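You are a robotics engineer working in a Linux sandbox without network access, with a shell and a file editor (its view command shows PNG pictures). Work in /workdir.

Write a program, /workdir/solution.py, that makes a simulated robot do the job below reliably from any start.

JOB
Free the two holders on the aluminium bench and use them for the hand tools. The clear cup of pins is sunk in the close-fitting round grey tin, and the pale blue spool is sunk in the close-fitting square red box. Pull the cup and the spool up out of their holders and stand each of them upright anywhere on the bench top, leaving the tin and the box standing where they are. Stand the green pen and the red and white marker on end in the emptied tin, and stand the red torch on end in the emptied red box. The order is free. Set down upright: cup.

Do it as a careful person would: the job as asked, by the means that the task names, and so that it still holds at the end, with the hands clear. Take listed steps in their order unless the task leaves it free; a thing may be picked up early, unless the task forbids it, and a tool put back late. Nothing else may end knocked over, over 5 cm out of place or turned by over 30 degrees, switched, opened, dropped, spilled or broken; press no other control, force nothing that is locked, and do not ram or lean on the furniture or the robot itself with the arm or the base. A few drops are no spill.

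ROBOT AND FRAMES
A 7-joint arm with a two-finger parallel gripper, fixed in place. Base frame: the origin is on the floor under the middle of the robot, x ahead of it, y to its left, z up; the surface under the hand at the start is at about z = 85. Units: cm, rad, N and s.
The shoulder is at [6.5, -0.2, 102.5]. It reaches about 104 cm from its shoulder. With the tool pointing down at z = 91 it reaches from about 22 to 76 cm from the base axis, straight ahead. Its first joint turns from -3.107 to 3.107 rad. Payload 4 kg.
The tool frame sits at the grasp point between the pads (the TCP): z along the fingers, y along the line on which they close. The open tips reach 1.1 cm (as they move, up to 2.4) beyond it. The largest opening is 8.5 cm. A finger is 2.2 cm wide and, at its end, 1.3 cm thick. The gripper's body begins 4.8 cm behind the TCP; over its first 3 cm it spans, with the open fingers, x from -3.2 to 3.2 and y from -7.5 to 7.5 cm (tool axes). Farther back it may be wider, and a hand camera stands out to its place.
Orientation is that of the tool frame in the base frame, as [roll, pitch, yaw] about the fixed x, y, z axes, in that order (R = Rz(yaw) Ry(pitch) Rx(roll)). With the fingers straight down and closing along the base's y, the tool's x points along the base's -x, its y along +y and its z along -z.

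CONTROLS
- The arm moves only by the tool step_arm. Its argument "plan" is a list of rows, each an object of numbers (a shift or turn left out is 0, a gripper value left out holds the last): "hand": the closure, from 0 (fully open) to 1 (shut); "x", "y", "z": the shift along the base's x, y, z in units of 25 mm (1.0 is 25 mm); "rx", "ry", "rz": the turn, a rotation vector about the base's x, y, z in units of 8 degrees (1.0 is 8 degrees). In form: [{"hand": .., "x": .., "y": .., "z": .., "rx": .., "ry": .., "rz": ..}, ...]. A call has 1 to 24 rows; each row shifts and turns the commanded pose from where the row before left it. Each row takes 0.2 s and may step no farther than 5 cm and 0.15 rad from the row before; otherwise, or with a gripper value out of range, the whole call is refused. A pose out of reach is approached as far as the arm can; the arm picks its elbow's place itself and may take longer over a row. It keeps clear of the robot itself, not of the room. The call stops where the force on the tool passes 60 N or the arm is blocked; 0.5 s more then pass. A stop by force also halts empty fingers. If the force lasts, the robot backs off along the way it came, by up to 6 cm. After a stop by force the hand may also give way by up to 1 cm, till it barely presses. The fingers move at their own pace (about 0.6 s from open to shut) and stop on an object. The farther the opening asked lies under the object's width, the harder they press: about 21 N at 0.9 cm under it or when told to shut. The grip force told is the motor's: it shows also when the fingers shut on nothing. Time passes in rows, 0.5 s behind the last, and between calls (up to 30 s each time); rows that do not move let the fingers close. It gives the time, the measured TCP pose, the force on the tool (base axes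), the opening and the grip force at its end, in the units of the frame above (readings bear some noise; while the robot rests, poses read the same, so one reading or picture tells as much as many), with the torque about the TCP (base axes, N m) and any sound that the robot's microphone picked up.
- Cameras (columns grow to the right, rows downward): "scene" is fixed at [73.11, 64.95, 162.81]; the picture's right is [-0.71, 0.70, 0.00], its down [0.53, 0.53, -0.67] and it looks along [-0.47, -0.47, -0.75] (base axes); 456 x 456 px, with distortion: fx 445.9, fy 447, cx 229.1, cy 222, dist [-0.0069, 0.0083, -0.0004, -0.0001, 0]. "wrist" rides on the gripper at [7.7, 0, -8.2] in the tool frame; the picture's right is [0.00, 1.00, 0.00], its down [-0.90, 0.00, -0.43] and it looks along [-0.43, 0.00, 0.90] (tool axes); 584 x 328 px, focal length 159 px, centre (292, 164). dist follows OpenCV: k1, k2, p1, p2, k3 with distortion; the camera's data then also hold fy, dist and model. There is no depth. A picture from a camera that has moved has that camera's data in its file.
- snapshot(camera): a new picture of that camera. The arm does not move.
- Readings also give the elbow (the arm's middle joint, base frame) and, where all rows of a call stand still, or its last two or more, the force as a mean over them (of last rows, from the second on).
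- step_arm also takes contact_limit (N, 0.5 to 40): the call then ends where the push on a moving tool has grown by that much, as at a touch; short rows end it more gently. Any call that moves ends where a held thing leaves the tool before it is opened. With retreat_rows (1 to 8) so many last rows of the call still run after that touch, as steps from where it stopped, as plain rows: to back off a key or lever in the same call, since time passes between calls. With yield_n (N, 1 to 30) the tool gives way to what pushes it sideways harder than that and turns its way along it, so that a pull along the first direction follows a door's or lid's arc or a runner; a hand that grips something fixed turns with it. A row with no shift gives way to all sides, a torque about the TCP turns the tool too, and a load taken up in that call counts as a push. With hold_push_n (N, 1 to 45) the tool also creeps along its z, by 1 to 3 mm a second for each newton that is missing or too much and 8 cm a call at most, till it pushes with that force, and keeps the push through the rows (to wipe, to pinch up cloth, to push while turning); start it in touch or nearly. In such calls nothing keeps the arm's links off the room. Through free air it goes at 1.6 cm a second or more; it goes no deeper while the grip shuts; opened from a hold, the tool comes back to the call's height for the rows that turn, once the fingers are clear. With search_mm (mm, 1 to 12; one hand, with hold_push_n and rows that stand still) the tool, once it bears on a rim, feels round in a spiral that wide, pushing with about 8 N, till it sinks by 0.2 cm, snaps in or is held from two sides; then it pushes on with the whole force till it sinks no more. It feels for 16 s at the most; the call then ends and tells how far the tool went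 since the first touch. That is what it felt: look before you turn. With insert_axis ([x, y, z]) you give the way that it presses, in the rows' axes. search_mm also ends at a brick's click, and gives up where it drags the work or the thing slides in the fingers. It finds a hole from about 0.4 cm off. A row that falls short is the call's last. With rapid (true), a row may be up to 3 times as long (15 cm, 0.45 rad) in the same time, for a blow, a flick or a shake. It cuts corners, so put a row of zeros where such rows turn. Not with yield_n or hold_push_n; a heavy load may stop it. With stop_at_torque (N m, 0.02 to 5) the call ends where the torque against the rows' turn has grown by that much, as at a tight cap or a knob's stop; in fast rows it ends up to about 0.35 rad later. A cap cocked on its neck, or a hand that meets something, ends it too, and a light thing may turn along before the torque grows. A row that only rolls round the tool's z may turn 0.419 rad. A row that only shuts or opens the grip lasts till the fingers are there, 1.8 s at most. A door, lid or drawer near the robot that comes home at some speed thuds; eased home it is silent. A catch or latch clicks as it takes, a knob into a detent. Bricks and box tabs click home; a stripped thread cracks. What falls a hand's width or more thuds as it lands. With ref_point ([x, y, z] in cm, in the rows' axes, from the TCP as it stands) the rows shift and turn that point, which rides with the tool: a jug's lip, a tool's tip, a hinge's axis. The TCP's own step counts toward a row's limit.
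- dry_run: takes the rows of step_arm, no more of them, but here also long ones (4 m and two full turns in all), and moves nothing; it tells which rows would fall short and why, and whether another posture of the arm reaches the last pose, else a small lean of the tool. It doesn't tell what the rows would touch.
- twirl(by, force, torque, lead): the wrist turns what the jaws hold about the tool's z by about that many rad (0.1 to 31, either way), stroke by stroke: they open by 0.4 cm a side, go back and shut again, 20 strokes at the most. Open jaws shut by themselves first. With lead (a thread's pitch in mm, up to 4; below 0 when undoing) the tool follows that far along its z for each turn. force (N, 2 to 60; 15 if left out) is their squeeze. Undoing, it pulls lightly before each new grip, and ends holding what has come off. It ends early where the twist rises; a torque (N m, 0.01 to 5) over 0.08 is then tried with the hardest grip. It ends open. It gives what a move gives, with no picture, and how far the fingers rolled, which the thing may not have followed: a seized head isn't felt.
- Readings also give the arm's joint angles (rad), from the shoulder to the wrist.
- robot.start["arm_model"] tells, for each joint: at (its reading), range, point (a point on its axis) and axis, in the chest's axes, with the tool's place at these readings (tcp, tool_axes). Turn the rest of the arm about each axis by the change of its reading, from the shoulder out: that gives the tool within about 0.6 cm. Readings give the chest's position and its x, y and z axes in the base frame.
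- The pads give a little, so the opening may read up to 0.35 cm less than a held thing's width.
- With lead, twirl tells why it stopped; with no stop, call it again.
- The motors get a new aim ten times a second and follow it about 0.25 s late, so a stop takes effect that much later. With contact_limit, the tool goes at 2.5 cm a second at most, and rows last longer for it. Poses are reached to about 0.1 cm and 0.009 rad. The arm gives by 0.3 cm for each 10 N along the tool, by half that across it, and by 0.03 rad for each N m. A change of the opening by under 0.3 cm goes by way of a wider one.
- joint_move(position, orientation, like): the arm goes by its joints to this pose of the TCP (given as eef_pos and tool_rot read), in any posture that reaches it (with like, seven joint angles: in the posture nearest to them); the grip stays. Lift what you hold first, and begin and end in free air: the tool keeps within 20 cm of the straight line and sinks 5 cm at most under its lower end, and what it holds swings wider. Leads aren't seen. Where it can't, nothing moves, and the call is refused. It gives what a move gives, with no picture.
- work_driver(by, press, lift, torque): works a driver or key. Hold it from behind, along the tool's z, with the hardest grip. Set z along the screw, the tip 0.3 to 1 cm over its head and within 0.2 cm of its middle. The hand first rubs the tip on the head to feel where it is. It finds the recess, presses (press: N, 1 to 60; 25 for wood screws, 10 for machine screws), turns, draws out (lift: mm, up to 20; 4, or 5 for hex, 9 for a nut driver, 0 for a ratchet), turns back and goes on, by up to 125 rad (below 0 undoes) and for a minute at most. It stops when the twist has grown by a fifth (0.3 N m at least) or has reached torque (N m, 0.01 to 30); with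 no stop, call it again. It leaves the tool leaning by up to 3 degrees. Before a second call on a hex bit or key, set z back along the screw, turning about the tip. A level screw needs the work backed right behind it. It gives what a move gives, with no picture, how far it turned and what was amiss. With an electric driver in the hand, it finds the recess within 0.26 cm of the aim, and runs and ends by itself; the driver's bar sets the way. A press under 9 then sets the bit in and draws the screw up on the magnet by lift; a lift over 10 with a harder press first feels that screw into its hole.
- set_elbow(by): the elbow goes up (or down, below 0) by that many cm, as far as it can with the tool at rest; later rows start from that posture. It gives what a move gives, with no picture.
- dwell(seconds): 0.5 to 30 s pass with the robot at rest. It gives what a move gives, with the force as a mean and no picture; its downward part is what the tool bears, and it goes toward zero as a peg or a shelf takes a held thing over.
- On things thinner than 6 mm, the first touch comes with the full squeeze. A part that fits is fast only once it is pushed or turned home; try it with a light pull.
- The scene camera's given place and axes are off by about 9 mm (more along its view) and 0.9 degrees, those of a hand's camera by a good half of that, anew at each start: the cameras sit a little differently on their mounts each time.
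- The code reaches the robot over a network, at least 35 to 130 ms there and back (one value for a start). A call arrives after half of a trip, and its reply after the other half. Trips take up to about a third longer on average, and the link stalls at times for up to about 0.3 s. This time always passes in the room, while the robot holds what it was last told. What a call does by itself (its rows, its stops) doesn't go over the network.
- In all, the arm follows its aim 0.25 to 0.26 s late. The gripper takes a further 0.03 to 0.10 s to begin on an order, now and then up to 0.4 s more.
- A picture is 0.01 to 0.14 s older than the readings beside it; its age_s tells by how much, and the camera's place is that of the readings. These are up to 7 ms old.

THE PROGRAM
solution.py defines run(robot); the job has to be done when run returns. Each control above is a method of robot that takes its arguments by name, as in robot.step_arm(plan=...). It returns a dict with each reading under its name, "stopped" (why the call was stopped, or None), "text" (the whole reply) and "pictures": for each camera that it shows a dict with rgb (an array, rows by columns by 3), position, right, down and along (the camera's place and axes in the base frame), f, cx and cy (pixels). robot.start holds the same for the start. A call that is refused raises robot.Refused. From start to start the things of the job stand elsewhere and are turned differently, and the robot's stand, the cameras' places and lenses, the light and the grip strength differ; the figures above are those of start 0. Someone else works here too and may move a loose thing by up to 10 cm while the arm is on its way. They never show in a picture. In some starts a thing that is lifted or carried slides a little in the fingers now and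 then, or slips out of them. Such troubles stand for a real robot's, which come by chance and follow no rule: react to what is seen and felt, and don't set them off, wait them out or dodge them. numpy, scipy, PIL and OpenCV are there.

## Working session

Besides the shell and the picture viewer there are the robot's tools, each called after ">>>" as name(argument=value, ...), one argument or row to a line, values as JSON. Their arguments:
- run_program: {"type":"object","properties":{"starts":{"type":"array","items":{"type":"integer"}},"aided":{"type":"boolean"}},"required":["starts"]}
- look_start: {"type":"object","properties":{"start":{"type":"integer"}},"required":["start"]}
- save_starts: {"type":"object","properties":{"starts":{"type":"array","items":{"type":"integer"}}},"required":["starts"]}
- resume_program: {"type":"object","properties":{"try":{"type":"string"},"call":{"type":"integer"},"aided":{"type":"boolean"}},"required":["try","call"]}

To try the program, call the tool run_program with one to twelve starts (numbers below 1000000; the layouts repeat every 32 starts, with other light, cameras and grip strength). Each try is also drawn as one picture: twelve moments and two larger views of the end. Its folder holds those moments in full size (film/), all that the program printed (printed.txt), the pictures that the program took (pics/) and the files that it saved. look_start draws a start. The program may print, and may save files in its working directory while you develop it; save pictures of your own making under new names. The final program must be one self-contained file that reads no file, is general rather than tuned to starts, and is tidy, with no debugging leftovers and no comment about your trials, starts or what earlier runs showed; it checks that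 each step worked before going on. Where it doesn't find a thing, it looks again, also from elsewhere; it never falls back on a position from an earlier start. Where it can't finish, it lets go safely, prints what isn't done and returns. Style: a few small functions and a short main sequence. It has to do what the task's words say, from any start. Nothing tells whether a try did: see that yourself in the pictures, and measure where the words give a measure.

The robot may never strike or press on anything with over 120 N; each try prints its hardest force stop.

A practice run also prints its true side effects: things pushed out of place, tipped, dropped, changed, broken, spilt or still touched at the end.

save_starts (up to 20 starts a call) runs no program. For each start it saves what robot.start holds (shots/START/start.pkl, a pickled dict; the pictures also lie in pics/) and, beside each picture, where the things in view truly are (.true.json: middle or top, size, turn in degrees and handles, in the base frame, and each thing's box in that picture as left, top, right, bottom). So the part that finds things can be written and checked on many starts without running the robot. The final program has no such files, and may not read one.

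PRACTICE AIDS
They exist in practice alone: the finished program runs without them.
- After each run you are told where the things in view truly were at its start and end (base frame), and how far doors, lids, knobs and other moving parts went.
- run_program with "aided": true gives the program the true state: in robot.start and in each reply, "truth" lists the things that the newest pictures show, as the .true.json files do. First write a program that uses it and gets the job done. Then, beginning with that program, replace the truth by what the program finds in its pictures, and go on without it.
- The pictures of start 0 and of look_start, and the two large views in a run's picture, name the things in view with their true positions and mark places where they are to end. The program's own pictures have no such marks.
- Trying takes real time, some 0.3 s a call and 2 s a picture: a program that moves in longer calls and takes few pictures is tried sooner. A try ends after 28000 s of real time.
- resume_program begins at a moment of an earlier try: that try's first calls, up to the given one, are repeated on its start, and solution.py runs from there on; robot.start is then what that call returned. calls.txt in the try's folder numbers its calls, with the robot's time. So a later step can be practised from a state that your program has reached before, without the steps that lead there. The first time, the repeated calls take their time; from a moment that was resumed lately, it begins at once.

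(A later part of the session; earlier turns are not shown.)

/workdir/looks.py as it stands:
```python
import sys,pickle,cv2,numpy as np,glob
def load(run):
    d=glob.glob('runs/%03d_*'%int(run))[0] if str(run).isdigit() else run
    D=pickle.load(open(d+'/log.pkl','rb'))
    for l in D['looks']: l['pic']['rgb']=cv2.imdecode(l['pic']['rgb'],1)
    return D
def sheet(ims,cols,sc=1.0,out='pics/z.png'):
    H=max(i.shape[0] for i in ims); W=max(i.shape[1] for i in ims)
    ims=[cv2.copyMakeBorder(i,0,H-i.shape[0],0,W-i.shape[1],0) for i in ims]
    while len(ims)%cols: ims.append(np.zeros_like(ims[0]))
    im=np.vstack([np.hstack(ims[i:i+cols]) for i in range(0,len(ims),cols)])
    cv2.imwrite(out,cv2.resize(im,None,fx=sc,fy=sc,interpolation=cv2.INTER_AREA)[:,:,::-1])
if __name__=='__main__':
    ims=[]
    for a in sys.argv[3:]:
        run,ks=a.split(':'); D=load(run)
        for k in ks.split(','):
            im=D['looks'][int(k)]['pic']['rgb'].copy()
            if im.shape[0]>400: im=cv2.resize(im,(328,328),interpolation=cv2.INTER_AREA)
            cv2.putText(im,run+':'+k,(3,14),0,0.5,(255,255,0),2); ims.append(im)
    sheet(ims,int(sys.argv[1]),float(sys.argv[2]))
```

>>> run_program(
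  starts=[41,50,51,52,53,54,55,56,57,58,59,60],
)

```text
start 41: the program ran to its end; ended at 538 s after 246 calls; force stops 0; side effects: none; picture: runs/023_start41/film.png
truly, at the start (base frame, cm): pin cup middle [42.4, 35.4, 89.7], turned -45.0 degrees; aluminium bench top top [47.0, 44.0, 85.0], turned -45.0 degrees; sleeving spool middle [58.0, 29.7, 90.1], turned -45.0 degrees; marker pen middle [44.9, 60.6, 85.9], turned 120.0 degrees; scrap tin middle [42.4, 35.4, 88.5], turned -45.0 degrees; pen middle [25.7, 30.5, 85.5], turned 82.0 degrees; torch middle [62.7, -5.1, 87.2], turned 8.0 degrees; reject box middle [58.0, 29.7, 87.9], turned -45.0 degrees
truly, at the end (base frame, cm): pin cup middle [48.5, 13.4, 89.3], turned -72.0 degrees; aluminium bench top top [47.0, 44.0, 85.0], turned -45.0 degrees; sleeving spool middle [47.4, 23.4, 89.7], turned -45.0 degrees; marker pen middle [42.6, 35.1, 92.1], turned 119.0 degrees; scrap tin middle [42.0, 36.0, 88.5], turned -45.0 degrees; pen middle [40.7, 38.7, 92.5], turned 118.0 degrees; torch middle [58.2, 29.4, 93.6], turned 113.0 degrees; reject box middle [58.0, 29.7, 87.9], turned -45.0 degrees; hopper lid middle [16.8, 75.2, 99.0], turned to -0.0 degrees (shut 0.0, open 112.0); backlight button middle [5.4, 73.8, 88.4], slid to -0.0 (shut 0.0, open 0.4); shake button middle [3.1, 76.1, 88.4], slid to -0.0 (shut 0.0, open 0.4)
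truly, parts that move: hopper lid turns from 0 (shut) to 112 (open) degrees: -0 at the start, -0 to -0 on the way, -0 at the end; backlight button slides from 0 (shut) to 4 (open) mm: -0 at the start, -0 to -0 on the way, -0 at the end; shake button slides from 0 (shut) to 4 (open) mm: -0 at the start, -0 to -0 on the way, -0 at the end; feed button slides from 0 (shut) to 4 (open) mm: -0 at the start, -0 to -0 on the way, -0 at the end
marker: its top end is hard to get at, so it is laid down and taken anew
marker: it seems to have shifted in the fingers, so it is laid down and taken anew
marker: the marker was not found
Done.

start 50: the program ran to its end; ended at 359 s after 171 calls; force stops 0; side effects: none; picture: runs/023_start50/film.png
truly, at the start (base frame, cm): pin cup middle [49.5, 35.4, 89.7], turned -45.0 degrees; aluminium bench top top [47.0, 44.0, 85.0], turned -45.0 degrees; sleeving spool middle [65.0, 29.7, 90.1], turned -45.0 degrees; marker pen middle [32.4, 71.1, 85.9], turned 68.0 degrees; scrap tin middle [49.5, 35.4, 88.5], turned -45.0 degrees; pen middle [28.6, 33.4, 85.5], turned -79.0 degrees; torch middle [43.8, 14.2, 87.2], turned 130.0 degrees; reject box middle [65.0, 29.7, 87.9], turned -45.0 degrees; hopper lid middle [16.8, 75.2, 99.0], turned to -0.0 degrees (shut 0.0, open 112.0)
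truly, at the end (base frame, cm): pin cup middle [35.3, 49.6, 89.3], turned -25.0 degrees; aluminium bench top top [47.0, 44.0, 85.0], turned -45.0 degrees; sleeving spool middle [60.7, 46.0, 89.7], turned -32.0 degrees; marker pen middle [49.7, 34.3, 92.1], turned 110.0 degrees; scrap tin middle [49.2, 35.8, 88.5], turned -46.0 degrees; pen middle [47.8, 38.5, 92.4], turned 117.0 degrees; torch middle [64.6, 29.4, 93.6], turned 39.0 degrees; reject box middle [65.0, 29.7, 87.9], turned -45.0 degrees; hopper lid middle [16.8, 75.2, 99.0], turned to -0.0 degrees (shut 0.0, open 112.0)
truly, parts that move: hopper lid turns from 0 (shut) to 112 (open) degrees: -0 at the start, -0 to -0 on the way, -0 at the end; backlight button slides from 0 (shut) to 4 (open) mm: -0 at the start, -0 to -0 on the way, -0 at the end; feed button slides from 0 (shut) to 4 (open) mm: -0 at the start, -0 to -0 on the way, -0 at the end; start enable button slides from 0 (shut) to 4 (open) mm: -0 at the start, -0 to -0 on the way, -0 at the end; fault reset button slides from 0 (shut) to 4 (open) mm: -0 at the start, -0 to -0 on the way, -0 at the end; shake button slides from 0 (shut) to 4 (open) mm: -0 at the start, -0 to -0 on the way, -0 at the end
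marker: its top end is hard to get at, so it is laid down and taken anew
Done.

start 51: the program ran to its end; ended at 328 s after 159 calls; force stops 0; side effects: none; picture: runs/023_start51/film.png
truly, at the start (base frame, cm): pin cup middle [42.0, 34.9, 89.7], turned -45.0 degrees; aluminium bench top top [39.9, 44.0, 85.0], turned -45.0 degrees; sleeving spool middle [57.5, 29.3, 90.1], turned -45.0 degrees; marker pen middle [29.8, 45.9, 85.9], turned -76.0 degrees; scrap tin middle [42.0, 34.9, 88.5], turned -45.0 degrees; pen middle [11.6, 31.4, 85.5], turned -43.0 degrees; torch middle [52.0, 4.3, 87.2], turned 86.0 degrees; reject box middle [57.5, 29.3, 87.9], turned -45.0 degrees; pressed parts dish middle [65.4, 8.9, 85.4], turned -45.0 degrees
truly, at the end (base frame, cm): pin cup middle [36.0, 12.8, 89.3], turned -66.0 degrees; aluminium bench top top [39.9, 44.0, 85.0], turned -45.0 degrees; sleeving spool middle [54.0, 43.5, 89.7], turned -32.0 degrees; marker pen middle [42.6, 33.6, 92.1], turned 107.0 degrees; scrap tin middle [41.8, 35.3, 88.5], turned -44.0 degrees; pen middle [40.4, 37.8, 92.4], turned 130.0 degrees; torch middle [57.4, 29.3, 93.6], turned 54.0 degrees; reject box middle [57.6, 29.3, 87.9], turned -45.0 degrees; hopper lid middle [9.7, 75.2, 99.0], turned to -0.0 degrees (shut 0.0, open 112.0); backlight button middle [-1.7, 73.8, 88.4], slid to -0.0 (shut 0.0, open 0.4); shake button middle [-4.0, 76.1, 88.4], slid to -0.0 (shut 0.0, open 0.4); feed button middle [-6.3, 78.4, 88.4], slid to -0.0 (shut 0.0, open 0.4)
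truly, parts that move: hopper lid turns from 0 (shut) to 112 (open) degrees: -0 at the start, -0 to -0 on the way, -0 at the end; backlight button slides from 0 (shut) to 4 (open) mm: -0 at the start, -0 to -0 on the way, -0 at the end; shake button slides from 0 (shut) to 4 (open) mm: -0 at the start, -0 to -0 on the way, -0 at the end; feed button slides from 0 (shut) to 4 (open) mm: -0 at the start, -0 to -0 on the way, -0 at the end
Done.

start 52: the program ran to its end; ended at 398 s after 192 calls; force stops 0; side effects: scrap tin was pushed out of place; picture: runs/023_start52/film.png
truly, at the start (base frame, cm): pin cup middle [37.4, 33.3, 89.7], turned -45.0 degrees; aluminium bench top top [47.0, 36.9, 85.0], turned -45.0 degrees; sleeving spool middle [53.0, 27.6, 90.1], turned -45.0 degrees; marker pen middle [45.1, 47.0, 85.9], turned 84.0 degrees; scrap tin middle [37.4, 33.3, 88.5], turned -45.0 degrees; pen middle [16.3, 46.2, 85.5], turned -69.0 degrees; torch middle [41.6, 2.5, 87.2], turned -115.0 degrees; reject box middle [53.0, 27.6, 87.9], turned -45.0 degrees; hopper lid middle [16.8, 68.2, 99.0], turned to -0.0 degrees (shut 0.0, open 112.0)
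truly, at the end (base frame, cm): pin cup middle [29.0, 47.9, 89.3], turned -32.0 degrees; aluminium bench top top [47.0, 36.9, 85.0], turned -45.0 degrees; sleeving spool middle [67.7, 19.1, 89.7], turned -59.0 degrees; marker pen middle [35.7, 23.7, 92.1], turned 123.0 degrees; scrap tin middle [35.0, 24.7, 88.5], turned -65.0 degrees; pen middle [35.1, 26.5, 90.8], turned 65.0 degrees; torch middle [52.7, 27.6, 93.6], turned -36.0 degrees; reject box middle [53.0, 27.6, 87.9], turned -45.0 degrees; hopper lid middle [16.8, 68.2, 99.0], turned to -0.0 degrees (shut 0.0, open 112.0); backlight button middle [5.4, 66.7, 88.4], slid to -0.0 (shut 0.0, open 0.4); shake button middle [3.1, 69.0, 88.4], slid to -0.0 (shut 0.0, open 0.4); feed button middle [0.8, 71.3, 88.4], slid to -0.0 (shut 0.0, open 0.4)
truly, parts that move: hopper lid turns from 0 (shut) to 112 (open) degrees: -0 at the start, -0 to -0 on the way, -0 at the end; backlight button slides from 0 (shut) to 4 (open) mm: -0 at the start, -0 to -0 on the way, -0 at the end; shake button slides from 0 (shut) to 4 (open) mm: -0 at the start, -0 to -0 on the way, -0 at the end; feed button slides from 0 (shut) to 4 (open) mm: -0 at the start, -0 to -0 on the way, -0 at the end
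marker: it did not reach the bottom of the tin
Done.

start 53: the program ran to its end; ended at 549 s after 241 calls; force stops 0; side effects: none; picture: runs/023_start53/film.png
truly, at the start (base frame, cm): pin cup middle [53.1, 31.9, 89.7], turned -45.0 degrees; aluminium bench top top [50.5, 40.5, 85.0], turned -45.0 degrees; sleeving spool middle [68.6, 26.3, 90.1], turned -45.0 degrees; marker pen middle [28.0, 41.6, 85.9], turned 68.0 degrees; scrap tin middle [53.1, 31.9, 88.5], turned -45.0 degrees; pen middle [29.2, 31.9, 85.5], turned 31.0 degrees; torch middle [45.6, 7.7, 87.2], turned -94.0 degrees; reject box middle [68.6, 26.3, 87.9], turned -45.0 degrees; pressed parts dish middle [76.0, 5.3, 85.4], turned -45.0 degrees
truly, at the end (base frame, cm): pin cup middle [59.1, 9.6, 89.3], turned -69.0 degrees; aluminium bench top top [50.5, 40.5, 85.0], turned -45.0 degrees; sleeving spool middle [68.6, 9.2, 89.7], turned -57.0 degrees; marker pen middle [52.2, 32.3, 92.1], turned -52.0 degrees; scrap tin middle [53.2, 31.8, 88.5], turned -45.0 degrees; pen middle [55.5, 29.9, 92.4], turned -42.0 degrees; torch middle [69.1, 26.2, 93.6], turned 23.0 degrees; reject box middle [68.5, 26.1, 87.9], turned -45.0 degrees; hopper lid middle [20.3, 71.7, 99.0], turned to -0.0 degrees (shut 0.0, open 112.0); backlight button middle [8.9, 70.2, 88.4], slid to -0.0 (shut 0.0, open 0.4); shake button middle [6.6, 72.6, 88.4], slid to -0.0 (shut 0.0, open 0.4); feed button middle [4.3, 74.9, 88.4], slid to -0.0 (shut 0.0, open 0.4)
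truly, parts that move: shake button slides from 0 (shut) to 4 (open) mm: -0 at the start, -0 to -0 on the way, -0 at the end; feed button slides from 0 (shut) to 4 (open) mm: -0 at the start, -0 to -0 on the way, -0 at the end; hopper lid turns from 0 (shut) to 112 (open) degrees: -0 at the start, -0 to -0 on the way, -0 at the end; backlight button slides from 0 (shut) to 4 (open) mm: -0 at the start, -0 to -0 on the way, -0 at the end
cup: the tin was not seen in its place
pen: it slipped out of the fingers
pen: it slipped out of the fingers
pen: the pen was not found
pen: the pen was not found
Done.

start 54: the program ran to its end; ended at 288 s after 149 calls; force stops 0; side effects: none; picture: runs/023_start54/film.png
truly, at the start (base frame, cm): pin cup middle [36.4, 41.4, 89.7], turned -45.0 degrees; aluminium bench top top [50.5, 40.5, 85.0], turned -45.0 degrees; sleeving spool middle [52.0, 35.7, 90.1], turned -45.0 degrees; marker pen middle [19.6, 56.9, 85.9], turned -104.0 degrees; scrap tin middle [36.4, 41.4, 88.5], turned -45.0 degrees; pen middle [25.6, 50.1, 85.5], turned -118.0 degrees; torch middle [59.7, 7.1, 87.2], turned -55.0 degrees; reject box middle [52.0, 35.7, 87.9], turned -45.0 degrees
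truly, at the end (base frame, cm): pin cup middle [18.9, 31.4, 89.3], turned -31.0 degrees; aluminium bench top top [50.5, 40.5, 85.0], turned -45.0 degrees; sleeving spool middle [45.7, 24.9, 89.7], turned -51.0 degrees; marker pen middle [35.3, 41.3, 92.1], turned 3.0 degrees; scrap tin middle [36.8, 41.1, 88.5], turned -45.0 degrees; pen middle [39.3, 39.5, 92.4], turned -33.0 degrees; torch middle [52.1, 35.4, 93.6], turned 129.0 degrees; reject box middle [52.0, 35.7, 87.9], turned -45.0 degrees; pressed parts dish middle [76.0, 5.3, 85.4], turned -45.0 degrees
truly, parts that move: hopper lid turns from 0 (shut) to 112 (open) degrees: -0 at the start, -0 to -0 on the way, -0 at the end; backlight button slides from 0 (shut) to 4 (open) mm: -0 at the start, -0 to -0 on the way, -0 at the end; shake button slides from 0 (shut) to 4 (open) mm: -0 at the start, -0 to -0 on the way, -0 at the end; feed button slides from 0 (shut) to 4 (open) mm: -0 at the start, -0 to -0 on the way, -0 at the end
Done.

start 55: the program ran to its end; ended at 405 s after 194 calls; force stops 0; side effects: none; picture: runs/023_start55/film.png
truly, at the start (base frame, cm): pin cup middle [55.5, 48.5, 89.7], turned -45.0 degrees; aluminium bench top top [47.0, 51.1, 85.0], turned -45.0 degrees; sleeving spool middle [71.0, 42.8, 90.1], turned -45.0 degrees; marker pen middle [38.2, 62.2, 85.9], turned -92.0 degrees; scrap tin middle [55.5, 48.5, 88.5], turned -45.0 degrees; pen middle [37.0, 37.8, 85.5], turned 66.0 degrees; torch middle [56.1, 23.2, 87.2], turned -172.0 degrees; reject box middle [71.0, 42.8, 87.9], turned -45.0 degrees; pressed parts dish middle [72.5, 15.9, 85.4], turned -45.0 degrees
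truly, at the end (base frame, cm): pin cup middle [44.7, 54.6, 89.3], turned -34.0 degrees; aluminium bench top top [47.0, 51.1, 85.0], turned -45.0 degrees; sleeving spool middle [81.2, 25.6, 89.7], turned -64.0 degrees; marker pen middle [54.6, 47.4, 92.1], turned 46.0 degrees; scrap tin middle [55.7, 48.6, 88.5], turned -47.0 degrees; pen middle [58.4, 50.0, 92.4], turned 29.0 degrees; torch middle [71.0, 42.8, 93.6], turned 39.0 degrees; reject box middle [71.1, 42.8, 87.9], turned -45.0 degrees; pressed parts dish middle [72.5, 15.9, 85.4], turned -45.0 degrees
truly, parts that move: hopper lid turns from 0 (shut) to 112 (open) degrees: -0 at the start, -0 to -0 on the way, -0 at the end; shake button slides from 0 (shut) to 4 (open) mm: -0 at the start, -0 to -0 on the way, -0 at the end; feed button slides from 0 (shut) to 4 (open) mm: -0 at the start, -0 to -0 on the way, -0 at the end
marker: its top end is hard to get at, so it is laid down and taken anew
torch: the torch was not found
Done.

start 56: the program ran to its end; ended at 535 s after 235 calls; force stops 0; side effects: red box was pushed out of place; picture: runs/023_start56/film.png
truly, at the start (base frame, cm): pin cup middle [37.8, 32.9, 89.7], turned -45.0 degrees; aluminium bench top top [43.5, 40.5, 85.0], turned -45.0 degrees; sleeving spool middle [53.4, 27.2, 90.1], turned -45.0 degrees; marker pen middle [7.7, 42.2, 85.9], turned -121.0 degrees; scrap tin middle [37.8, 32.9, 88.5], turned -45.0 degrees; pen middle [34.9, 54.0, 85.5], turned 159.0 degrees; torch middle [22.6, 19.1, 87.2], turned 32.0 degrees; reject box middle [53.4, 27.2, 87.9], turned -45.0 degrees; pressed parts dish middle [68.9, 5.3, 85.4], turned -45.0 degrees
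truly, at the end (base frame, cm): pin cup middle [23.0, 41.4, 89.3], turned -25.0 degrees; aluminium bench top top [43.5, 40.5, 85.0], turned -45.0 degrees; sleeving spool middle [60.9, 9.9, 89.7], turned -66.0 degrees; marker pen middle [36.4, 33.9, 91.5], turned 146.0 degrees; scrap tin middle [38.1, 32.7, 88.5], turned -44.0 degrees; pen middle [39.8, 34.4, 91.3], turned 92.0 degrees; torch middle [60.0, 19.0, 93.6], turned 23.0 degrees; reject box middle [59.8, 18.6, 87.9], turned -57.0 degrees; pressed parts dish middle [68.9, 5.3, 85.4], turned -45.0 degrees; light curtain test rod middle [74.4, 42.1, 89.6], turned -45.0 degrees
truly, parts that move: hopper lid turns from 0 (shut) to 112 (open) degrees: -0 at the start, -0 to -0 on the way, -0 at the end; shake button slides from 0 (shut) to 4 (open) mm: -0 at the start, -0 to -0 on the way, -0 at the end; backlight button slides from 0 (shut) to 4 (open) mm: -0 at the start, -0 to -0 on the way, -0 at the end; feed button slides from 0 (shut) to 4 (open) mm: -0 at the start, -0 to -0 on the way, -0 at the end
spool: it slipped out of the fingers
torch: the arm fell short
pen: the fingers did not close on it
marker: it slipped out of the fingers
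Done.

start 57: the program ran to its end; ended at 537 s after 242 calls; force stops 0; side effects: none; picture: runs/023_start57/film.png
truly, at the start (base frame, cm): pin cup middle [33.3, 26.2, 89.7], turned -45.0 degrees; aluminium bench top top [40.0, 44.0, 85.0], turned -45.0 degrees; sleeving spool middle [48.9, 20.6, 90.1], turned -45.0 degrees; marker pen middle [22.8, 34.5, 85.9], turned 128.0 degrees; scrap tin middle [33.3, 26.2, 88.5], turned -45.0 degrees; pen middle [14.8, 28.9, 85.5], turned 114.0 degrees; torch middle [45.0, -0.1, 87.2], turned -170.0 degrees; reject box middle [48.9, 20.6, 87.9], turned -45.0 degrees; pressed parts dish middle [65.4, 8.8, 85.4], turned -45.0 degrees
truly, at the end (base frame, cm): pin cup middle [55.4, 32.2, 89.3], turned -56.0 degrees; aluminium bench top top [40.0, 44.0, 85.0], turned -45.0 degrees; marker pen middle [34.0, 25.2, 92.1], turned 122.0 degrees; scrap tin middle [33.1, 26.6, 88.5], turned -45.0 degrees; pen middle [31.8, 29.3, 92.4], turned 120.0 degrees; torch middle [48.9, 20.6, 93.6], turned -51.0 degrees; reject box middle [48.9, 20.6, 87.9], turned -45.0 degrees; hopper lid middle [9.8, 75.2, 99.0], turned to -0.0 degrees (shut 0.0, open 112.0)
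truly, parts that move: hopper lid turns from 0 (shut) to 112 (open) degrees: -0 at the start, -0 to -0 on the way, -0 at the end; backlight button slides from 0 (shut) to 4 (open) mm: -0 at the start, -0 to -0 on the way, -0 at the end; shake button slides from 0 (shut) to 4 (open) mm: -0 at the start, -0 to -0 on the way, -0 at the end; feed button slides from 0 (shut) to 4 (open) mm: -0 at the start, -0 to -0 on the way, -0 at the end
cup: the tin was not seen in its place
marker: it seems to have shifted in the fingers, so it is laid down and taken anew
marker: it seems to have shifted in the fingers, so it is laid down and taken anew
Done.

start 58: the program ran to its end; ended at 567 s after 257 calls; force stops 0; side effects: none; picture: runs/023_start58/film.png
truly, at the start (base frame, cm): pin cup middle [52.2, 31.0, 89.7], turned -45.0 degrees; aluminium bench top top [50.5, 40.5, 85.0], turned -45.0 degrees; sleeving spool middle [67.7, 25.3, 90.1], turned -45.0 degrees; marker pen middle [54.1, 45.1, 85.9], turned -102.0 degrees; scrap tin middle [52.2, 31.0, 88.5], turned -45.0 degrees; pen middle [25.1, 42.6, 85.5], turned -122.0 degrees; torch middle [32.8, 17.4, 87.2], turned -179.0 degrees; reject box middle [67.7, 25.3, 87.9], turned -45.0 degrees; hopper lid middle [20.3, 71.7, 99.0], turned to -0.0 degrees (shut 0.0, open 112.0); backlight button middle [8.9, 70.2, 88.4], slid to -0.0 (shut 0.0, open 0.4); shake button middle [6.6, 72.6, 88.4], slid to -0.0 (shut 0.0, open 0.4); feed button middle [4.3, 74.9, 88.4], slid to -0.0 (shut 0.0, open 0.4)
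truly, at the end (base frame, cm): pin cup middle [58.0, 8.6, 89.3], turned -73.0 degrees; aluminium bench top top [50.5, 40.5, 85.0], turned -45.0 degrees; sleeving spool middle [55.7, 21.9, 89.7], turned -42.0 degrees; marker pen middle [52.1, 29.4, 91.4], turned -86.0 degrees; scrap tin middle [51.8, 31.4, 88.5], turned -46.0 degrees; pen middle [50.1, 33.9, 92.4], turned 115.0 degrees; torch middle [67.7, 24.8, 93.6], turned 105.0 degrees; reject box middle [67.7, 25.3, 87.9], turned -45.0 degrees; hopper lid middle [20.3, 71.7, 99.0], turned to -0.0 degrees (shut 0.0, open 112.0); backlight button middle [8.9, 70.2, 88.4], slid to -0.0 (shut 0.0, open 0.4); shake button middle [6.6, 72.6, 88.4], slid to -0.0 (shut 0.0, open 0.4); feed button middle [4.3, 74.9, 88.4], slid to -0.0 (shut 0.0, open 0.4)
truly, parts that move: hopper lid turns from 0 (shut) to 112 (open) degrees: -0 at the start, -0 to -0 on the way, -0 at the end; backlight button slides from 0 (shut) to 4 (open) mm: -0 at the start, -0 to -0 on the way, -0 at the end; shake button slides from 0 (shut) to 4 (open) mm: -0 at the start, -0 to -0 on the way, -0 at the end; feed button slides from 0 (shut) to 4 (open) mm: -0 at the start, -0 to -0 on the way, -0 at the end
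cup: the tin was not seen in its place
pen: the fingers did not close on it
marker: its top end is hard to get at, so it is laid down and taken anew
marker: it seems to have shifted in the fingers, so it is laid down and taken anew
Done.

start 59: the program ran to its end; ended at 338 s after 163 calls; force stops 0; side effects: none; picture: runs/023_start59/film.png
truly, at the start (base frame, cm): pin cup middle [48.9, 34.8, 89.7], turned -45.0 degrees; aluminium bench top top [47.0, 44.0, 85.0], turned -45.0 degrees; sleeving spool middle [64.5, 29.1, 90.1], turned -45.0 degrees; marker pen middle [23.5, 59.9, 85.9], turned -87.0 degrees; scrap tin middle [48.9, 34.8, 88.5], turned -45.0 degrees; pen middle [22.4, 26.7, 85.5], turned 89.0 degrees; torch middle [63.4, -0.6, 87.2], turned 78.0 degrees; reject box middle [64.5, 29.1, 87.9], turned -45.0 degrees; pressed parts dish middle [72.5, 8.8, 85.4], turned -45.0 degrees
truly, at the end (base frame, cm): pin cup middle [44.5, 51.3, 89.3], turned -31.0 degrees; aluminium bench top top [47.0, 44.0, 85.0], turned -45.0 degrees; sleeving spool middle [48.2, 12.8, 89.7], turned -55.0 degrees; marker pen middle [49.3, 33.8, 92.1], turned 126.0 degrees; scrap tin middle [48.5, 35.4, 88.5], turned -45.0 degrees; pen middle [47.0, 38.0, 92.4], turned 130.0 degrees; torch middle [64.3, 29.0, 93.6], turned 23.0 degrees; reject box middle [64.5, 29.1, 87.9], turned -45.0 degrees; hopper lid middle [16.8, 75.2, 99.0], turned to -0.0 degrees (shut 0.0, open 112.0); backlight button middle [5.4, 73.8, 88.4], slid to -0.0 (shut 0.0, open 0.4); shake button middle [3.1, 76.1, 88.4], slid to -0.0 (shut 0.0, open 0.4); feed button middle [0.8, 78.4, 88.4], slid to -0.0 (shut 0.0, open 0.4)
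truly, parts that move: hopper lid turns from 0 (shut) to 112 (open) degrees: -0 at the start, -0 to -0 on the way, -0 at the end; backlight button slides from 0 (shut) to 4 (open) mm: -0 at the start, -0 to -0 on the way, -0 at the end; shake button slides from 0 (shut) to 4 (open) mm: -0 at the start, -0 to -0 on the way, -0 at the end; feed button slides from 0 (shut) to 4 (open) mm: -0 at the start, -0 to -0 on the way, -0 at the end
spool: the box was not seen in its place
Done.

start 60: the program ran to its end; ended at 313 s after 152 calls; force stops 0; side effects: none; picture: runs/023_start60/film.png
truly, at the start (base frame, cm): pin cup middle [43.4, 41.4, 89.7], turned -45.0 degrees; aluminium bench top top [50.6, 47.5, 85.0], turned -45.0 degrees; sleeving spool middle [59.0, 35.8, 90.1], turned -45.0 degrees; marker pen middle [26.5, 71.9, 85.9], turned -88.0 degrees; scrap tin middle [43.4, 41.4, 88.5], turned -45.0 degrees; pen middle [23.4, 51.8, 85.5], turned 152.0 degrees; torch middle [25.0, 29.7, 87.2], turned 104.0 degrees; reject box middle [59.0, 35.8, 87.9], turned -45.0 degrees
truly, at the end (base frame, cm): pin cup middle [37.2, 30.5, 89.3], turned -48.0 degrees; aluminium bench top top [50.6, 47.5, 85.0], turned -45.0 degrees; sleeving spool middle [59.1, 12.8, 89.7], turned -66.0 degrees; marker pen middle [42.5, 42.0, 92.1], turned -27.0 degrees; scrap tin middle [43.8, 41.2, 88.5], turned -46.0 degrees; pen middle [46.4, 39.7, 92.4], turned -35.0 degrees; torch middle [59.0, 35.5, 93.6], turned 39.0 degrees; reject box middle [59.0, 35.8, 87.9], turned -45.0 degrees; pressed parts dish middle [76.0, 12.4, 85.4], turned -45.0 degrees
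truly, parts that move: hopper lid turns from 0 (shut) to 112 (open) degrees: -0 at the start, -0 to -0 on the way, -0 at the end; backlight button slides from 0 (shut) to 4 (open) mm: -0 at the start, -0 to -0 on the way, -0 at the end; feed button slides from 0 (shut) to 4 (open) mm: -0 at the start, -0 to -0 on the way, -0 at the end
spool: the box was not seen in its place
Done.
```

```bash
cd /workdir; python summ.py 23; echo; awk '/FIND marker look 1[0-9] n 1/{c=1} c' runs/023_start52/log.txt | head -48 | cut -c1-200
```

```text
41: cu0- sp0- low1.99 to20d weak-pen0.52 pe30d c3 ma15d [marker: aux] low0.73 ma30d c15 [marker: shift] weak-marker0.54 [marker: the marker was not found] ma30d c9 [Done.] cpu160 
50: cu0- weak-tin0.52 sp10u to10d pe10d ma15u [marker: aux] ma0- [Done.] cpu102 
51: cu0- weak-tin0.53 sp0- to30d pe20u ma10d [Done.] cpu77 
52: cu0- sp0- to30d pe20d ma0- c5 low-1.26 ins-1.3 [marker: it did not reach the bottom of the t] low7.66 low0.70 ma20u [Done.] cpu104 
53: cu0- [cup: the tin was not seen in its place] sp10u to10d pe30d [pen: slip] weak-pen0.50 pe30d [pen: slip] weak-pen0.51 [pen: the pen was not found] weak-pen0.49 [pen: the pen was not found] weak-pen0.49 ma20d c3 weak-pen0.46 pe30d low1.52 ins1.5 [Done.] cpu198 
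54: cu0- sp0- to30u pe20u ma20u [Done.] cpu73 
55: cu10u sp30u low1.97 to10d pe0- ma20u [marker: aux] [torch: the torch was not found] ma10d [Done.] cpu130 
56: cu0- sp0- [spool: slip] sp0- to0- [torch: the arm fell short] [pen: the fingers did not close on it] pe30d c6 low0.67 ma20d [marker: slip] ma20d c3 [Done.] cpu171 
57: cu0- [cup: the tin was not seen in its place] sp0- to30d pe30d ma30d c11 [marker: shift] ma30d c11 [marker: shift] weak-marker0.50 ma30d [Done.] cpu150 
58: cu0- [cup: the tin was not seen in its place] sp10u to30d c3 [pen: the fingers did not close on it] pe20d ma0- [marker: aux] weak-marker0.51 ma30d c14 [marker: shift] weak-marker0.54 ma30d c17 [Done.] cpu175 
59: cu0- sp10u [spool: the box was not seen in its place] weak-torch0.49 to10d pe30d ma30d [Done.] cpu103 
60: cu0- sp0- [spool: the box was not seen in its place] to30d pe30d ma30u [Done.] cpu98 
```

View /workdir/runs/023_start52/film.png

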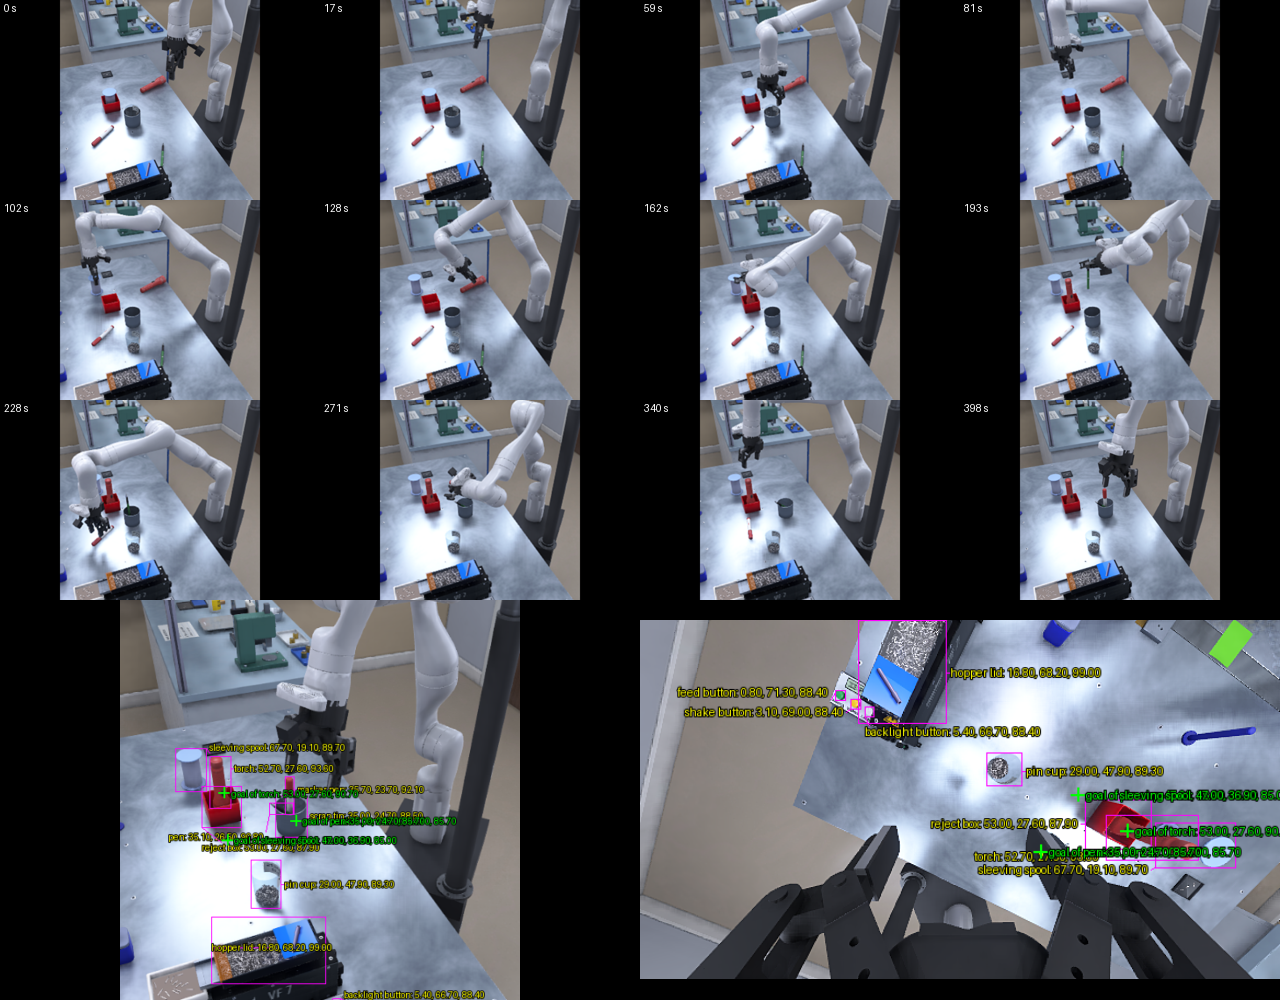

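```bash
cd /workdir && awk '/HELD marker/{c++} c==1' runs/023_start52/log.txt | head -36 | cut -c1-190; grep -E "FIND (tin|marker)|STAND pen" runs/023_start52/log.txt; python looks.py 3 0.9 runs/023_start52:19,20,21,22,23,24
```

```text
  HELD marker 2.03 tilt 0 cam -
     step 6 t237 [45.1, 50.5, 92.5] w 2.03 F [-1.0, 0.0, -1.0] q [0.9, 0.9, -0.0, 0.8, 0.0, 1.4, 0.5]  
     join 0 t238 [45.6, 51.2, 104.1] w 2.03 F [1.0, 0.0, 0.0] q [0.9, 0.7, -0.0, 0.8, 0.0, 1.4, 0.5]  LIKE 0.01
     join 0 t241 [39.8, 42.7, 99.3] w 2.03 F [-0.0, 0.0, -0.0] q [1.1, 0.7, -0.0, 1.1, 0.3, 1.5, -0.3]  LIKE 0.00
     join 0 t244 [37.3, 35.1, 101.5] w 2.03 F [1.0, 0.0, 0.0] q [1.3, 0.6, 0.0, 1.4, 0.7, 1.5, -1.1]  LIKE 0.02
     join 0 t248 [36.5, 31.4, 106.2] w 2.03 F [1.0, 0.0, -1.0] q [1.4, 0.6, 0.0, 1.7, 1.0, 1.6, -1.9]  LIKE 0.01
     join 0 t251 [34.8, 32.7, 111.4] w 2.03 F [0.0, -0.0, 1.0] q [1.6, 0.5, 0.0, 2.0, 1.3, 1.7, -2.7]  LIKE 0.00
     join 0 t252 [34.8, 33.7, 105.6] w 2.03 F [-1.0, -0.0, -0.0] q [1.6, 0.7, 0.0, 2.0, 1.3, 1.7, -2.7]  LIKE 0.01
  CHANGE marker 5
     step 1 t253 [34.8, 33.8, 105.7] w 2.03 F [-0.0, -0.0, -0.0] q [1.6, 0.7, 0.0, 2.0, 1.3, 1.7, -2.7]  
     step 19 t257 [34.9, 33.8, 98.2] w 2.03 F [0.0, -0.0, -1.0] q [1.6, 0.9, 0.0, 2.0, 1.3, 1.6, -2.9]  
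     step 1 t258 [34.8, 33.8, 98.3] w 2.03 F [0.0, -0.0, 0.0] q [1.6, 0.9, 0.0, 2.0, 1.3, 1.6, -2.9]  
     step 20 t263 [34.7, 33.8, 94.4] w 2.03 F [0.0, -0.0, 0.0] q [1.6, 1.0, 0.0, 1.9, 1.3, 1.6, -2.9]  
  LOWER -1.26 False
  INSERT marker False -1.3
  PRINT marker: it did not reach the bottom of the tin
     dwel 0 t265 [34.7, 33.8, 94.5] w 2.03 F [-0.0, -1.0, 0.0] q [1.6, 1.0, 0.0, 1.9, 1.3, 1.6, -2.9]  
     step 3 t266 [34.7, 33.9, 104.3] w 2.03 F [-1.0, -0.0, -0.0] q [1.6, 0.8, 0.0, 2.0, 1.3, 1.7, -2.7]  
     join 0 t268 [34.8, 32.8, 111.2] w 2.03 F [0.0, 1.0, -1.0] q [1.6, 0.5, 0.0, 2.0, 1.3, 1.7, -2.7]  LIKE 0.01
     join 0 t271 [36.4, 31.4, 105.9] w 2.03 F [1.0, -0.0, 0.0] q [1.4, 0.6, -0.0, 1.7, 1.0, 1.6, -1.9]  LIKE 0.02
     join 0 t274 [37.2, 35.1, 102.2] w 2.03 F [0.0, 0.0, 0.0] q [1.2, 0.6, -0.0, 1.4, 0.7, 1.6, -1.1]  LIKE 0.02
     join 0 t277 [39.7, 42.6, 101.0] w 2.03 F [-0.0, 1.0, -1.0] q [1.1, 0.7, -0.0, 1.1, 0.3, 1.5, -0.3]  LIKE 0.03
     join 0 t280 [45.4, 50.8, 103.2] w 2.03 F [0.0, -1.0, 1.0] q [0.9, 0.8, -0.0, 0.8, 0.0, 1.5, 0.5]  LIKE 0.02
     join 0 t281 [45.1, 50.6, 95.5] w 2.03 F [0.0, 1.0, -0.0] q [0.9, 0.9, -0.0, 0.8, 0.0, 1.5, 0.5]  LIKE 0.02
     step 13 t282 [45.2, 50.5, 95.1] w 2.03 F [1.0, 1.0, -0.0] q [0.9, 0.9, -0.0, 0.8, 0.0, 1.5, 0.5] stopped in row 3: the force on the tool changed by as much a 
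  LOWER 7.66 False
     step 1 t283 [45.2, 50.5, 95.4] w 2.03 F [0.0, 2.0, -1.0] q [0.9, 0.9, -0.0, 0.7, 0.0, 1.5, 0.5]  
     join 0 t286 [42.5, 44.7, 95.4] w 2.03 F [1.0, -1.0, -1.0] q [0.9, 0.7, 0.0, 1.1, 0.0, 1.3, 1.3]  LIKE 0.00
     step 13 t290 [42.7, 44.8, 90.4] w 2.03 F [-0.0, 1.0, 3.0] q [0.9, 0.8, -0.0, 1.2, 0.0, 1.2, 1.3]  
     step 24 t293 [42.6, 44.7, 88.1] w 2.0 F [-0.0, 0.0, 0.0] q [0.9, 0.8, -0.0, 1.2, 0.0, 1.1, 1.3] stopped in row 14: the force on the tool changed by as much  
  LOWER 0.70 True
     grip 0.50 t294 [42.6, 44.7, 88.1] w 4.28 F [0.0, 0.0, -0.0] q [0.9, 0.8, -0.0, 1.2, 0.0, 1.1, 1.3]  
     step 4 t295 [42.6, 44.9, 93.2] w 4.28 F [0.0, 0.0, -0.0] q [0.9, 0.7, -0.0, 1.1, 0.0, 1.3, 1.3]  
     step 2 t296 [42.4, 44.9, 99.1] w 4.28 F [-1.0, -0.0, -0.0] q [0.9, 0.7, -0.0, 1.0, 0.0, 1.4, 1.3]  
     grip 0.00 t297 [42.4, 44.8, 99.1] w 8.52 F [0.0, 1.0, -0.0] q [0.9, 0.7, -0.0, 1.0, 0.0, 1.4, 1.3]  
     join 0 t300 [26.0, 49.8, 107.9] w 8.52 F [1.0, 0.0, 0.0] q [1.2, 0.5, 0.0, 1.2, 0.0, 1.4, 0.7]  LIKE 0.01
  FIND tin look 4 n 5 [37.3, 33.6, -0.1] fit 1.00  
  FIND marker look 4 n 5 [45.0, 47.2, 1.5] fit 0.92  
  FIND tin look 5 n 1 [37.6, 32.9, -0.1] fit 0.99  
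  FIND tin look 6 n 1 [37.5, 33.1, 0.0] fit 0.96  
  FIND tin look 7 n 1 [37.5, 33.0, -0.1] fit 0.56  
  STAND pen look 20 [2.8, -1.4, 0.4, -0.0] fit 0.79
  FIND marker look 21 n 1 [44.8, 46.9, 1.5] fit 0.70  
  FIND marker look 22 n 1 [44.8, 47.0, 1.4] fit 0.73  
  FIND tin look 29 n 5 [35.1, 24.8, -0.1] fit 0.99  
  STAND pen look 29 [0.8, 2.7, -2.0, -2.8] fit 0.85
  FIND marker look 29 n 5 [44.7, 41.9, 2.2] fit 0.85  
  FIND marker look 30 n 1 [45.1, 41.7, 2.2] fit 0.82  
  FIND marker look 31 n 1 [45.0, 41.6, 2.2] fit 0.97  
  FIND tin look 39 n 5 [34.8, 24.8, -0.1] fit 0.99  
  STAND pen look 39 [0.4, 2.7, -2.2, -2.6] fit 0.85
  FIND marker look 39 n 5 [27.3, 16.3, 0.7] fit 0.37  NONE
```

View /workdir/pics/z.png

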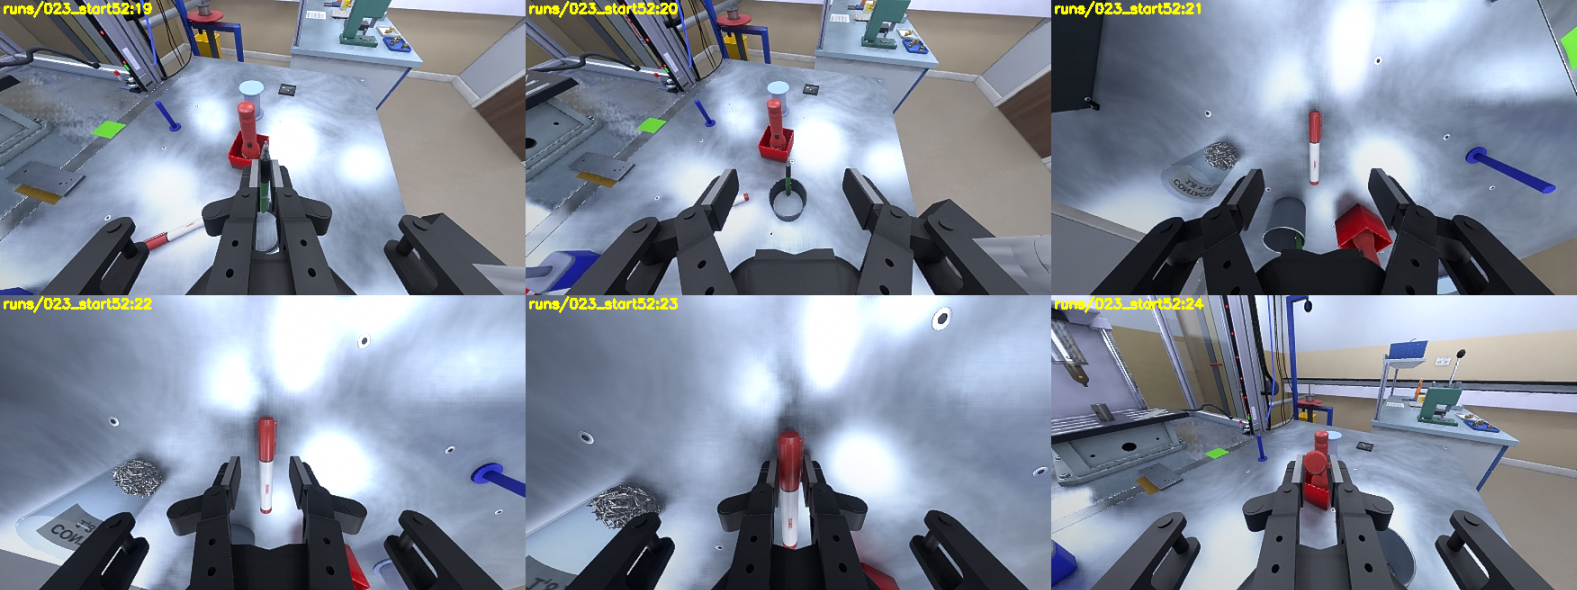

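```bash
cd /workdir && awk '/HELD spool/{c++} c>=1' runs/023_start56/log.txt | grep -vE "CAL|grip 0.00" | head -64 | cut -c1-215
```

```text
  HELD spool 6.7 tilt 0 cam -
     step 21 t93 [47.5, 4.9, 96.8] w 6.64 F [0.0, 0.0, -0.0] q [0.2, 0.3, 0.1, 1.7, -0.0, 1.1, 0.6]  
     step 24 t94 [47.5, 5.0, 96.9] w 0.0 F [-0.0, 1.0, 2.0] q [0.2, 0.3, 0.1, 1.7, -0.0, 1.1, 0.6] stopped in row 3: the force on the tool changed by as much a 
  PRINT spool: it slipped out of the fingers
     dwel 0 t97 [47.5, 5.0, 96.9] w 0.0 F [-1.0, 0.0, 3.0] q [0.2, 0.3, 0.1, 1.7, -0.0, 1.1, 0.6]  
     step 3 t98 [47.5, 4.9, 99.7] w 0.0 F [-1.0, 0.0, 6.0] q [0.2, 0.3, 0.1, 1.7, -0.0, 1.2, 0.6] stopped in row 3: the held thing left the tool; the commande 
     join 0 t102 [52.4, 14.2, 115.0] w 8.54 F [0.0, -0.0, -0.0] q [0.3, 0.2, 0.1, 1.3, -0.0, 1.4, 0.0]  LIKE 0.05
     join 0 t104 [32.0, 17.5, 115.0] w 8.54 F [-0.0, -0.0, -0.0] q [0.5, -0.2, -0.0, 1.7, -0.0, 1.4, 0.0]  LIKE 0.04
     join 0 t106 [38.8, 40.8, 115.0] w 8.54 F [1.0, -1.0, 0.0] q [0.9, 0.3, -0.0, 1.2, 0.0, 1.4, 0.0]  LIKE 0.03
     join 0 t109 [17.7, 28.9, 115.0] w 8.54 F [-0.0, -0.0, -0.0] q [1.1, -0.2, -0.0, 1.7, -0.0, 1.4, 0.0]  LIKE 0.03
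     join 0 t111 [9.8, 47.9, 115.0] w 8.54 F [-0.0, 0.0, -0.0] q [1.4, 0.2, -0.1, 1.3, 0.0, 1.4, -0.0]  LIKE 0.07
  FIND box look 14 n 5 [53.9, 27.3, 0.8] fit 0.95  
  FIND tin look 14 n 5 [38.1, 33.1, -0.1] fit 0.98  
  FIND spool look 14 n 5 [49.2, 3.4, 0.0] fit 0.95  
  STAND torch look 14 [0.7, -1.5, 0.2, 1.2] fit 0.22
  FIND torch look 14 n 5 [22.7, 19.1, 3.7] fit 0.83  
  STAND pen look 14 [-2.2, -2.5, -1.4, -1.6] fit 0.33
  FIND pen look 14 n 5 [35.3, 53.7, 2.8] fit 0.94  
  STAND marker look 14 [2.5, 0.7, 0.9, 2.9] fit 0.21
  FIND marker look 14 n 5 [8.2, 42.4, 4.2] fit 0.82  
     join 0 t138 [38.5, 32.4, 110.3] w 8.54 F [-0.0, 1.0, -0.0] q [0.8, 0.3, -0.0, 1.4, -0.0, 1.4, 0.1]  LIKE 0.03
     join 0 t140 [49.2, 3.4, 106.0] w 8.54 F [1.0, 0.0, -0.0] q [0.1, 0.3, 0.0, 1.5, -0.0, 1.4, 0.2]  LIKE 0.04
  FIND spool look 15 n 1 [49.1, 3.2, -0.1] fit 0.94  
     step 2 t146 [49.1, 3.3, 98.6] w 8.54 F [-0.0, -0.0, -0.0] q [0.1, 0.4, -0.0, 1.6, 0.0, 1.2, 0.2]  
  FIND spool look 16 n 1 [49.0, 3.3, -0.1] fit 0.82  
     step 1 t147 [49.0, 3.3, 96.9] w 8.54 F [0.0, -0.0, -1.0] q [0.1, 0.4, -0.0, 1.7, 0.0, 1.1, 0.2]  
     step 10 t150 [49.1, 3.2, 94.0] w 8.54 F [-0.0, 0.0, 0.0] q [0.1, 0.4, -0.0, 1.7, 0.0, 1.0, 0.2]  
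     grip 1.00 t151 [49.1, 3.2, 94.1] w 6.62 F [0.0, -1.0, -0.0] q [0.1, 0.4, -0.0, 1.7, 0.0, 1.0, 0.2]  
  HELD spool 6.62 tilt 0 cam -
     step 19 t156 [59.4, 13.5, 96.9] w 6.62 F [-1.0, 0.0, -1.0] q [0.2, 0.6, -0.1, 1.2, 0.0, 1.3, 0.2]  
     step 24 t160 [59.4, 13.4, 94.0] w 6.62 F [-0.0, 1.0, 0.0] q [0.2, 0.7, -0.1, 1.3, 0.0, 1.2, 0.2] stopped in row 17: the force on the tool changed by as much  
  LOWER 0.46 True
     step 4 t162 [59.4, 13.4, 99.0] w 8.52 F [1.0, 0.0, 0.0] q [0.2, 0.6, -0.1, 1.2, 0.0, 1.3, 0.2]  
     step 2 t163 [59.4, 13.5, 105.0] w 8.52 F [1.0, 0.0, -1.0] q [0.2, 0.6, -0.1, 1.0, 0.0, 1.5, 0.2]  
  FIND box look 17 n 1 [53.7, 27.1, 0.8] fit 0.91  
  FIND spool look 17 n 1 [59.3, 13.3, -0.0] fit 0.98  
     join 0 t170 [47.2, 20.2, 105.2] w 8.52 F [1.0, -1.0, 0.0] q [0.4, 0.4, -0.0, 1.4, 0.0, 1.4, 1.1]  LIKE 0.01
     join 0 t173 [33.7, 21.8, 103.4] w 8.52 F [0.0, -1.0, 1.0] q [0.6, 0.1, -0.1, 1.8, 0.0, 1.3, 1.9]  LIKE 0.10
     join 0 t176 [21.3, 18.2, 99.5] w 8.52 F [-0.0, -0.0, -1.0] q [0.8, -0.1, -0.0, 2.1, -0.0, 1.1, 2.8]  LIKE 0.02
  FIND torch look 18 n 1 [22.2, 18.7, 3.7] fit 0.92  
     grip 0.36 t179 [21.3, 18.2, 99.5] w 5.44 F [-0.0, 0.0, 0.0] q [0.8, -0.1, -0.0, 2.1, -0.0, 1.1, 2.8]  
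     step 2 t183 [20.8, 17.9, 92.0] w 5.44 F [0.0, 0.0, 0.0] q [0.8, 0.0, -0.0, 2.3, -0.0, 0.8, 2.8]  
  FIND torch look 19 n 1 [22.4, 18.8, 3.7] fit 0.95  
     step 1 t185 [21.0, 17.9, 90.4] w 5.44 F [-1.0, -0.0, -0.0] q [0.8, 0.1, -0.0, 2.3, -0.0, 0.7, 2.8]  
     step 10 t187 [21.0, 18.1, 87.6] w 5.44 F [-1.0, 0.0, -0.0] q [0.8, 0.1, -0.0, 2.4, 0.0, 0.6, 2.8]  
     grip 1.00 t189 [21.0, 18.1, 87.6] w 2.98 F [-0.0, 0.0, -0.0] q [0.8, 0.1, -0.0, 2.4, 0.0, 0.6, 2.8]  
  HELD torch 2.98 tilt 0 cam -
     step 6 t191 [21.0, 18.1, 92.6] w 2.98 F [-0.0, 0.0, -3.0] q [0.8, 0.0, -0.0, 2.3, 0.0, 0.8, 2.8]  
     join 0 t193 [22.3, 19.5, 100.7] w 2.98 F [1.0, 0.0, -2.0] q [0.9, -0.3, -0.0, 2.3, 0.0, 0.8, 2.8]  LIKE 0.03
     join 0 t197 [39.9, 26.4, 110.9] w 2.98 F [-0.0, -0.0, -2.0] q [0.6, -0.2, -0.1, 2.4, 0.1, 0.0, 2.0]  LIKE 0.13
     join 0 t202 [49.7, 30.3, 108.4] w 2.92 F [-0.0, -0.0, -3.0] q [0.3, 0.2, -0.1, 2.4, 0.4, -0.8, 1.0]  LIKE 0.01
  REFUSED joint_move it found no way there; nothing moved [0.1, 0.6, -0.1, 2.5, 0.6, -1.7, 0.1]
     step 9 t204 [51.8, 26.6, 112.6] w 2.92 F [0.0, 0.0, -2.0] q [-0.0, 0.6, -0.3, 2.5, 0.6, -1.6, 0.2]  
     join 0 t205 [52.8, 26.7, 103.8] w 2.92 F [0.0, -0.0, -3.0] q [0.1, 0.8, -0.2, 2.5, 0.6, -1.7, 0.2]  LIKE 0.03
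  CHANGE torch 1
     step 1 t206 [52.8, 26.6, 104.0] w 2.92 F [-0.0, 1.0, -1.0] q [0.1, 0.8, -0.2, 2.5, 0.6, -1.7, 0.1]  
     step 16 t210 [52.9, 26.6, 97.7] w 2.92 F [-0.0, 0.0, -2.0] q [0.1, 1.0, -0.1, 2.5, 0.7, -1.8, 0.3]  
     step 1 t211 [52.8, 26.6, 97.8] w 2.92 F [0.0, 0.0, -2.0] q [0.1, 1.0, -0.1, 2.5, 0.7, -1.8, 0.3]  
     step 19 t214 [52.8, 26.7, 95.6] w 2.92 F [-1.0, 0.0, -1.0] q [0.0, 1.1, -0.2, 2.4, 0.7, -1.8, 0.4] stopped in row 13: the force on the tool changed by as much  
  LOWER 0.32 True
  INSERT torch True 0.3
     grip 0.42 t215 [52.8, 26.7, 95.6] w 4.96 F [1.0, -0.0, 0.0] q [0.0, 1.1, -0.2, 2.4, 0.7, -1.8, 0.4]  
     step 5 t217 [49.7, 23.6, 95.3] w 4.96 F [-0.0, -1.0, 0.0] q [-0.6, 1.4, -0.8, 2.5, 0.8, -1.4, 1.0]  
  PRINT torch: the arm fell short
```

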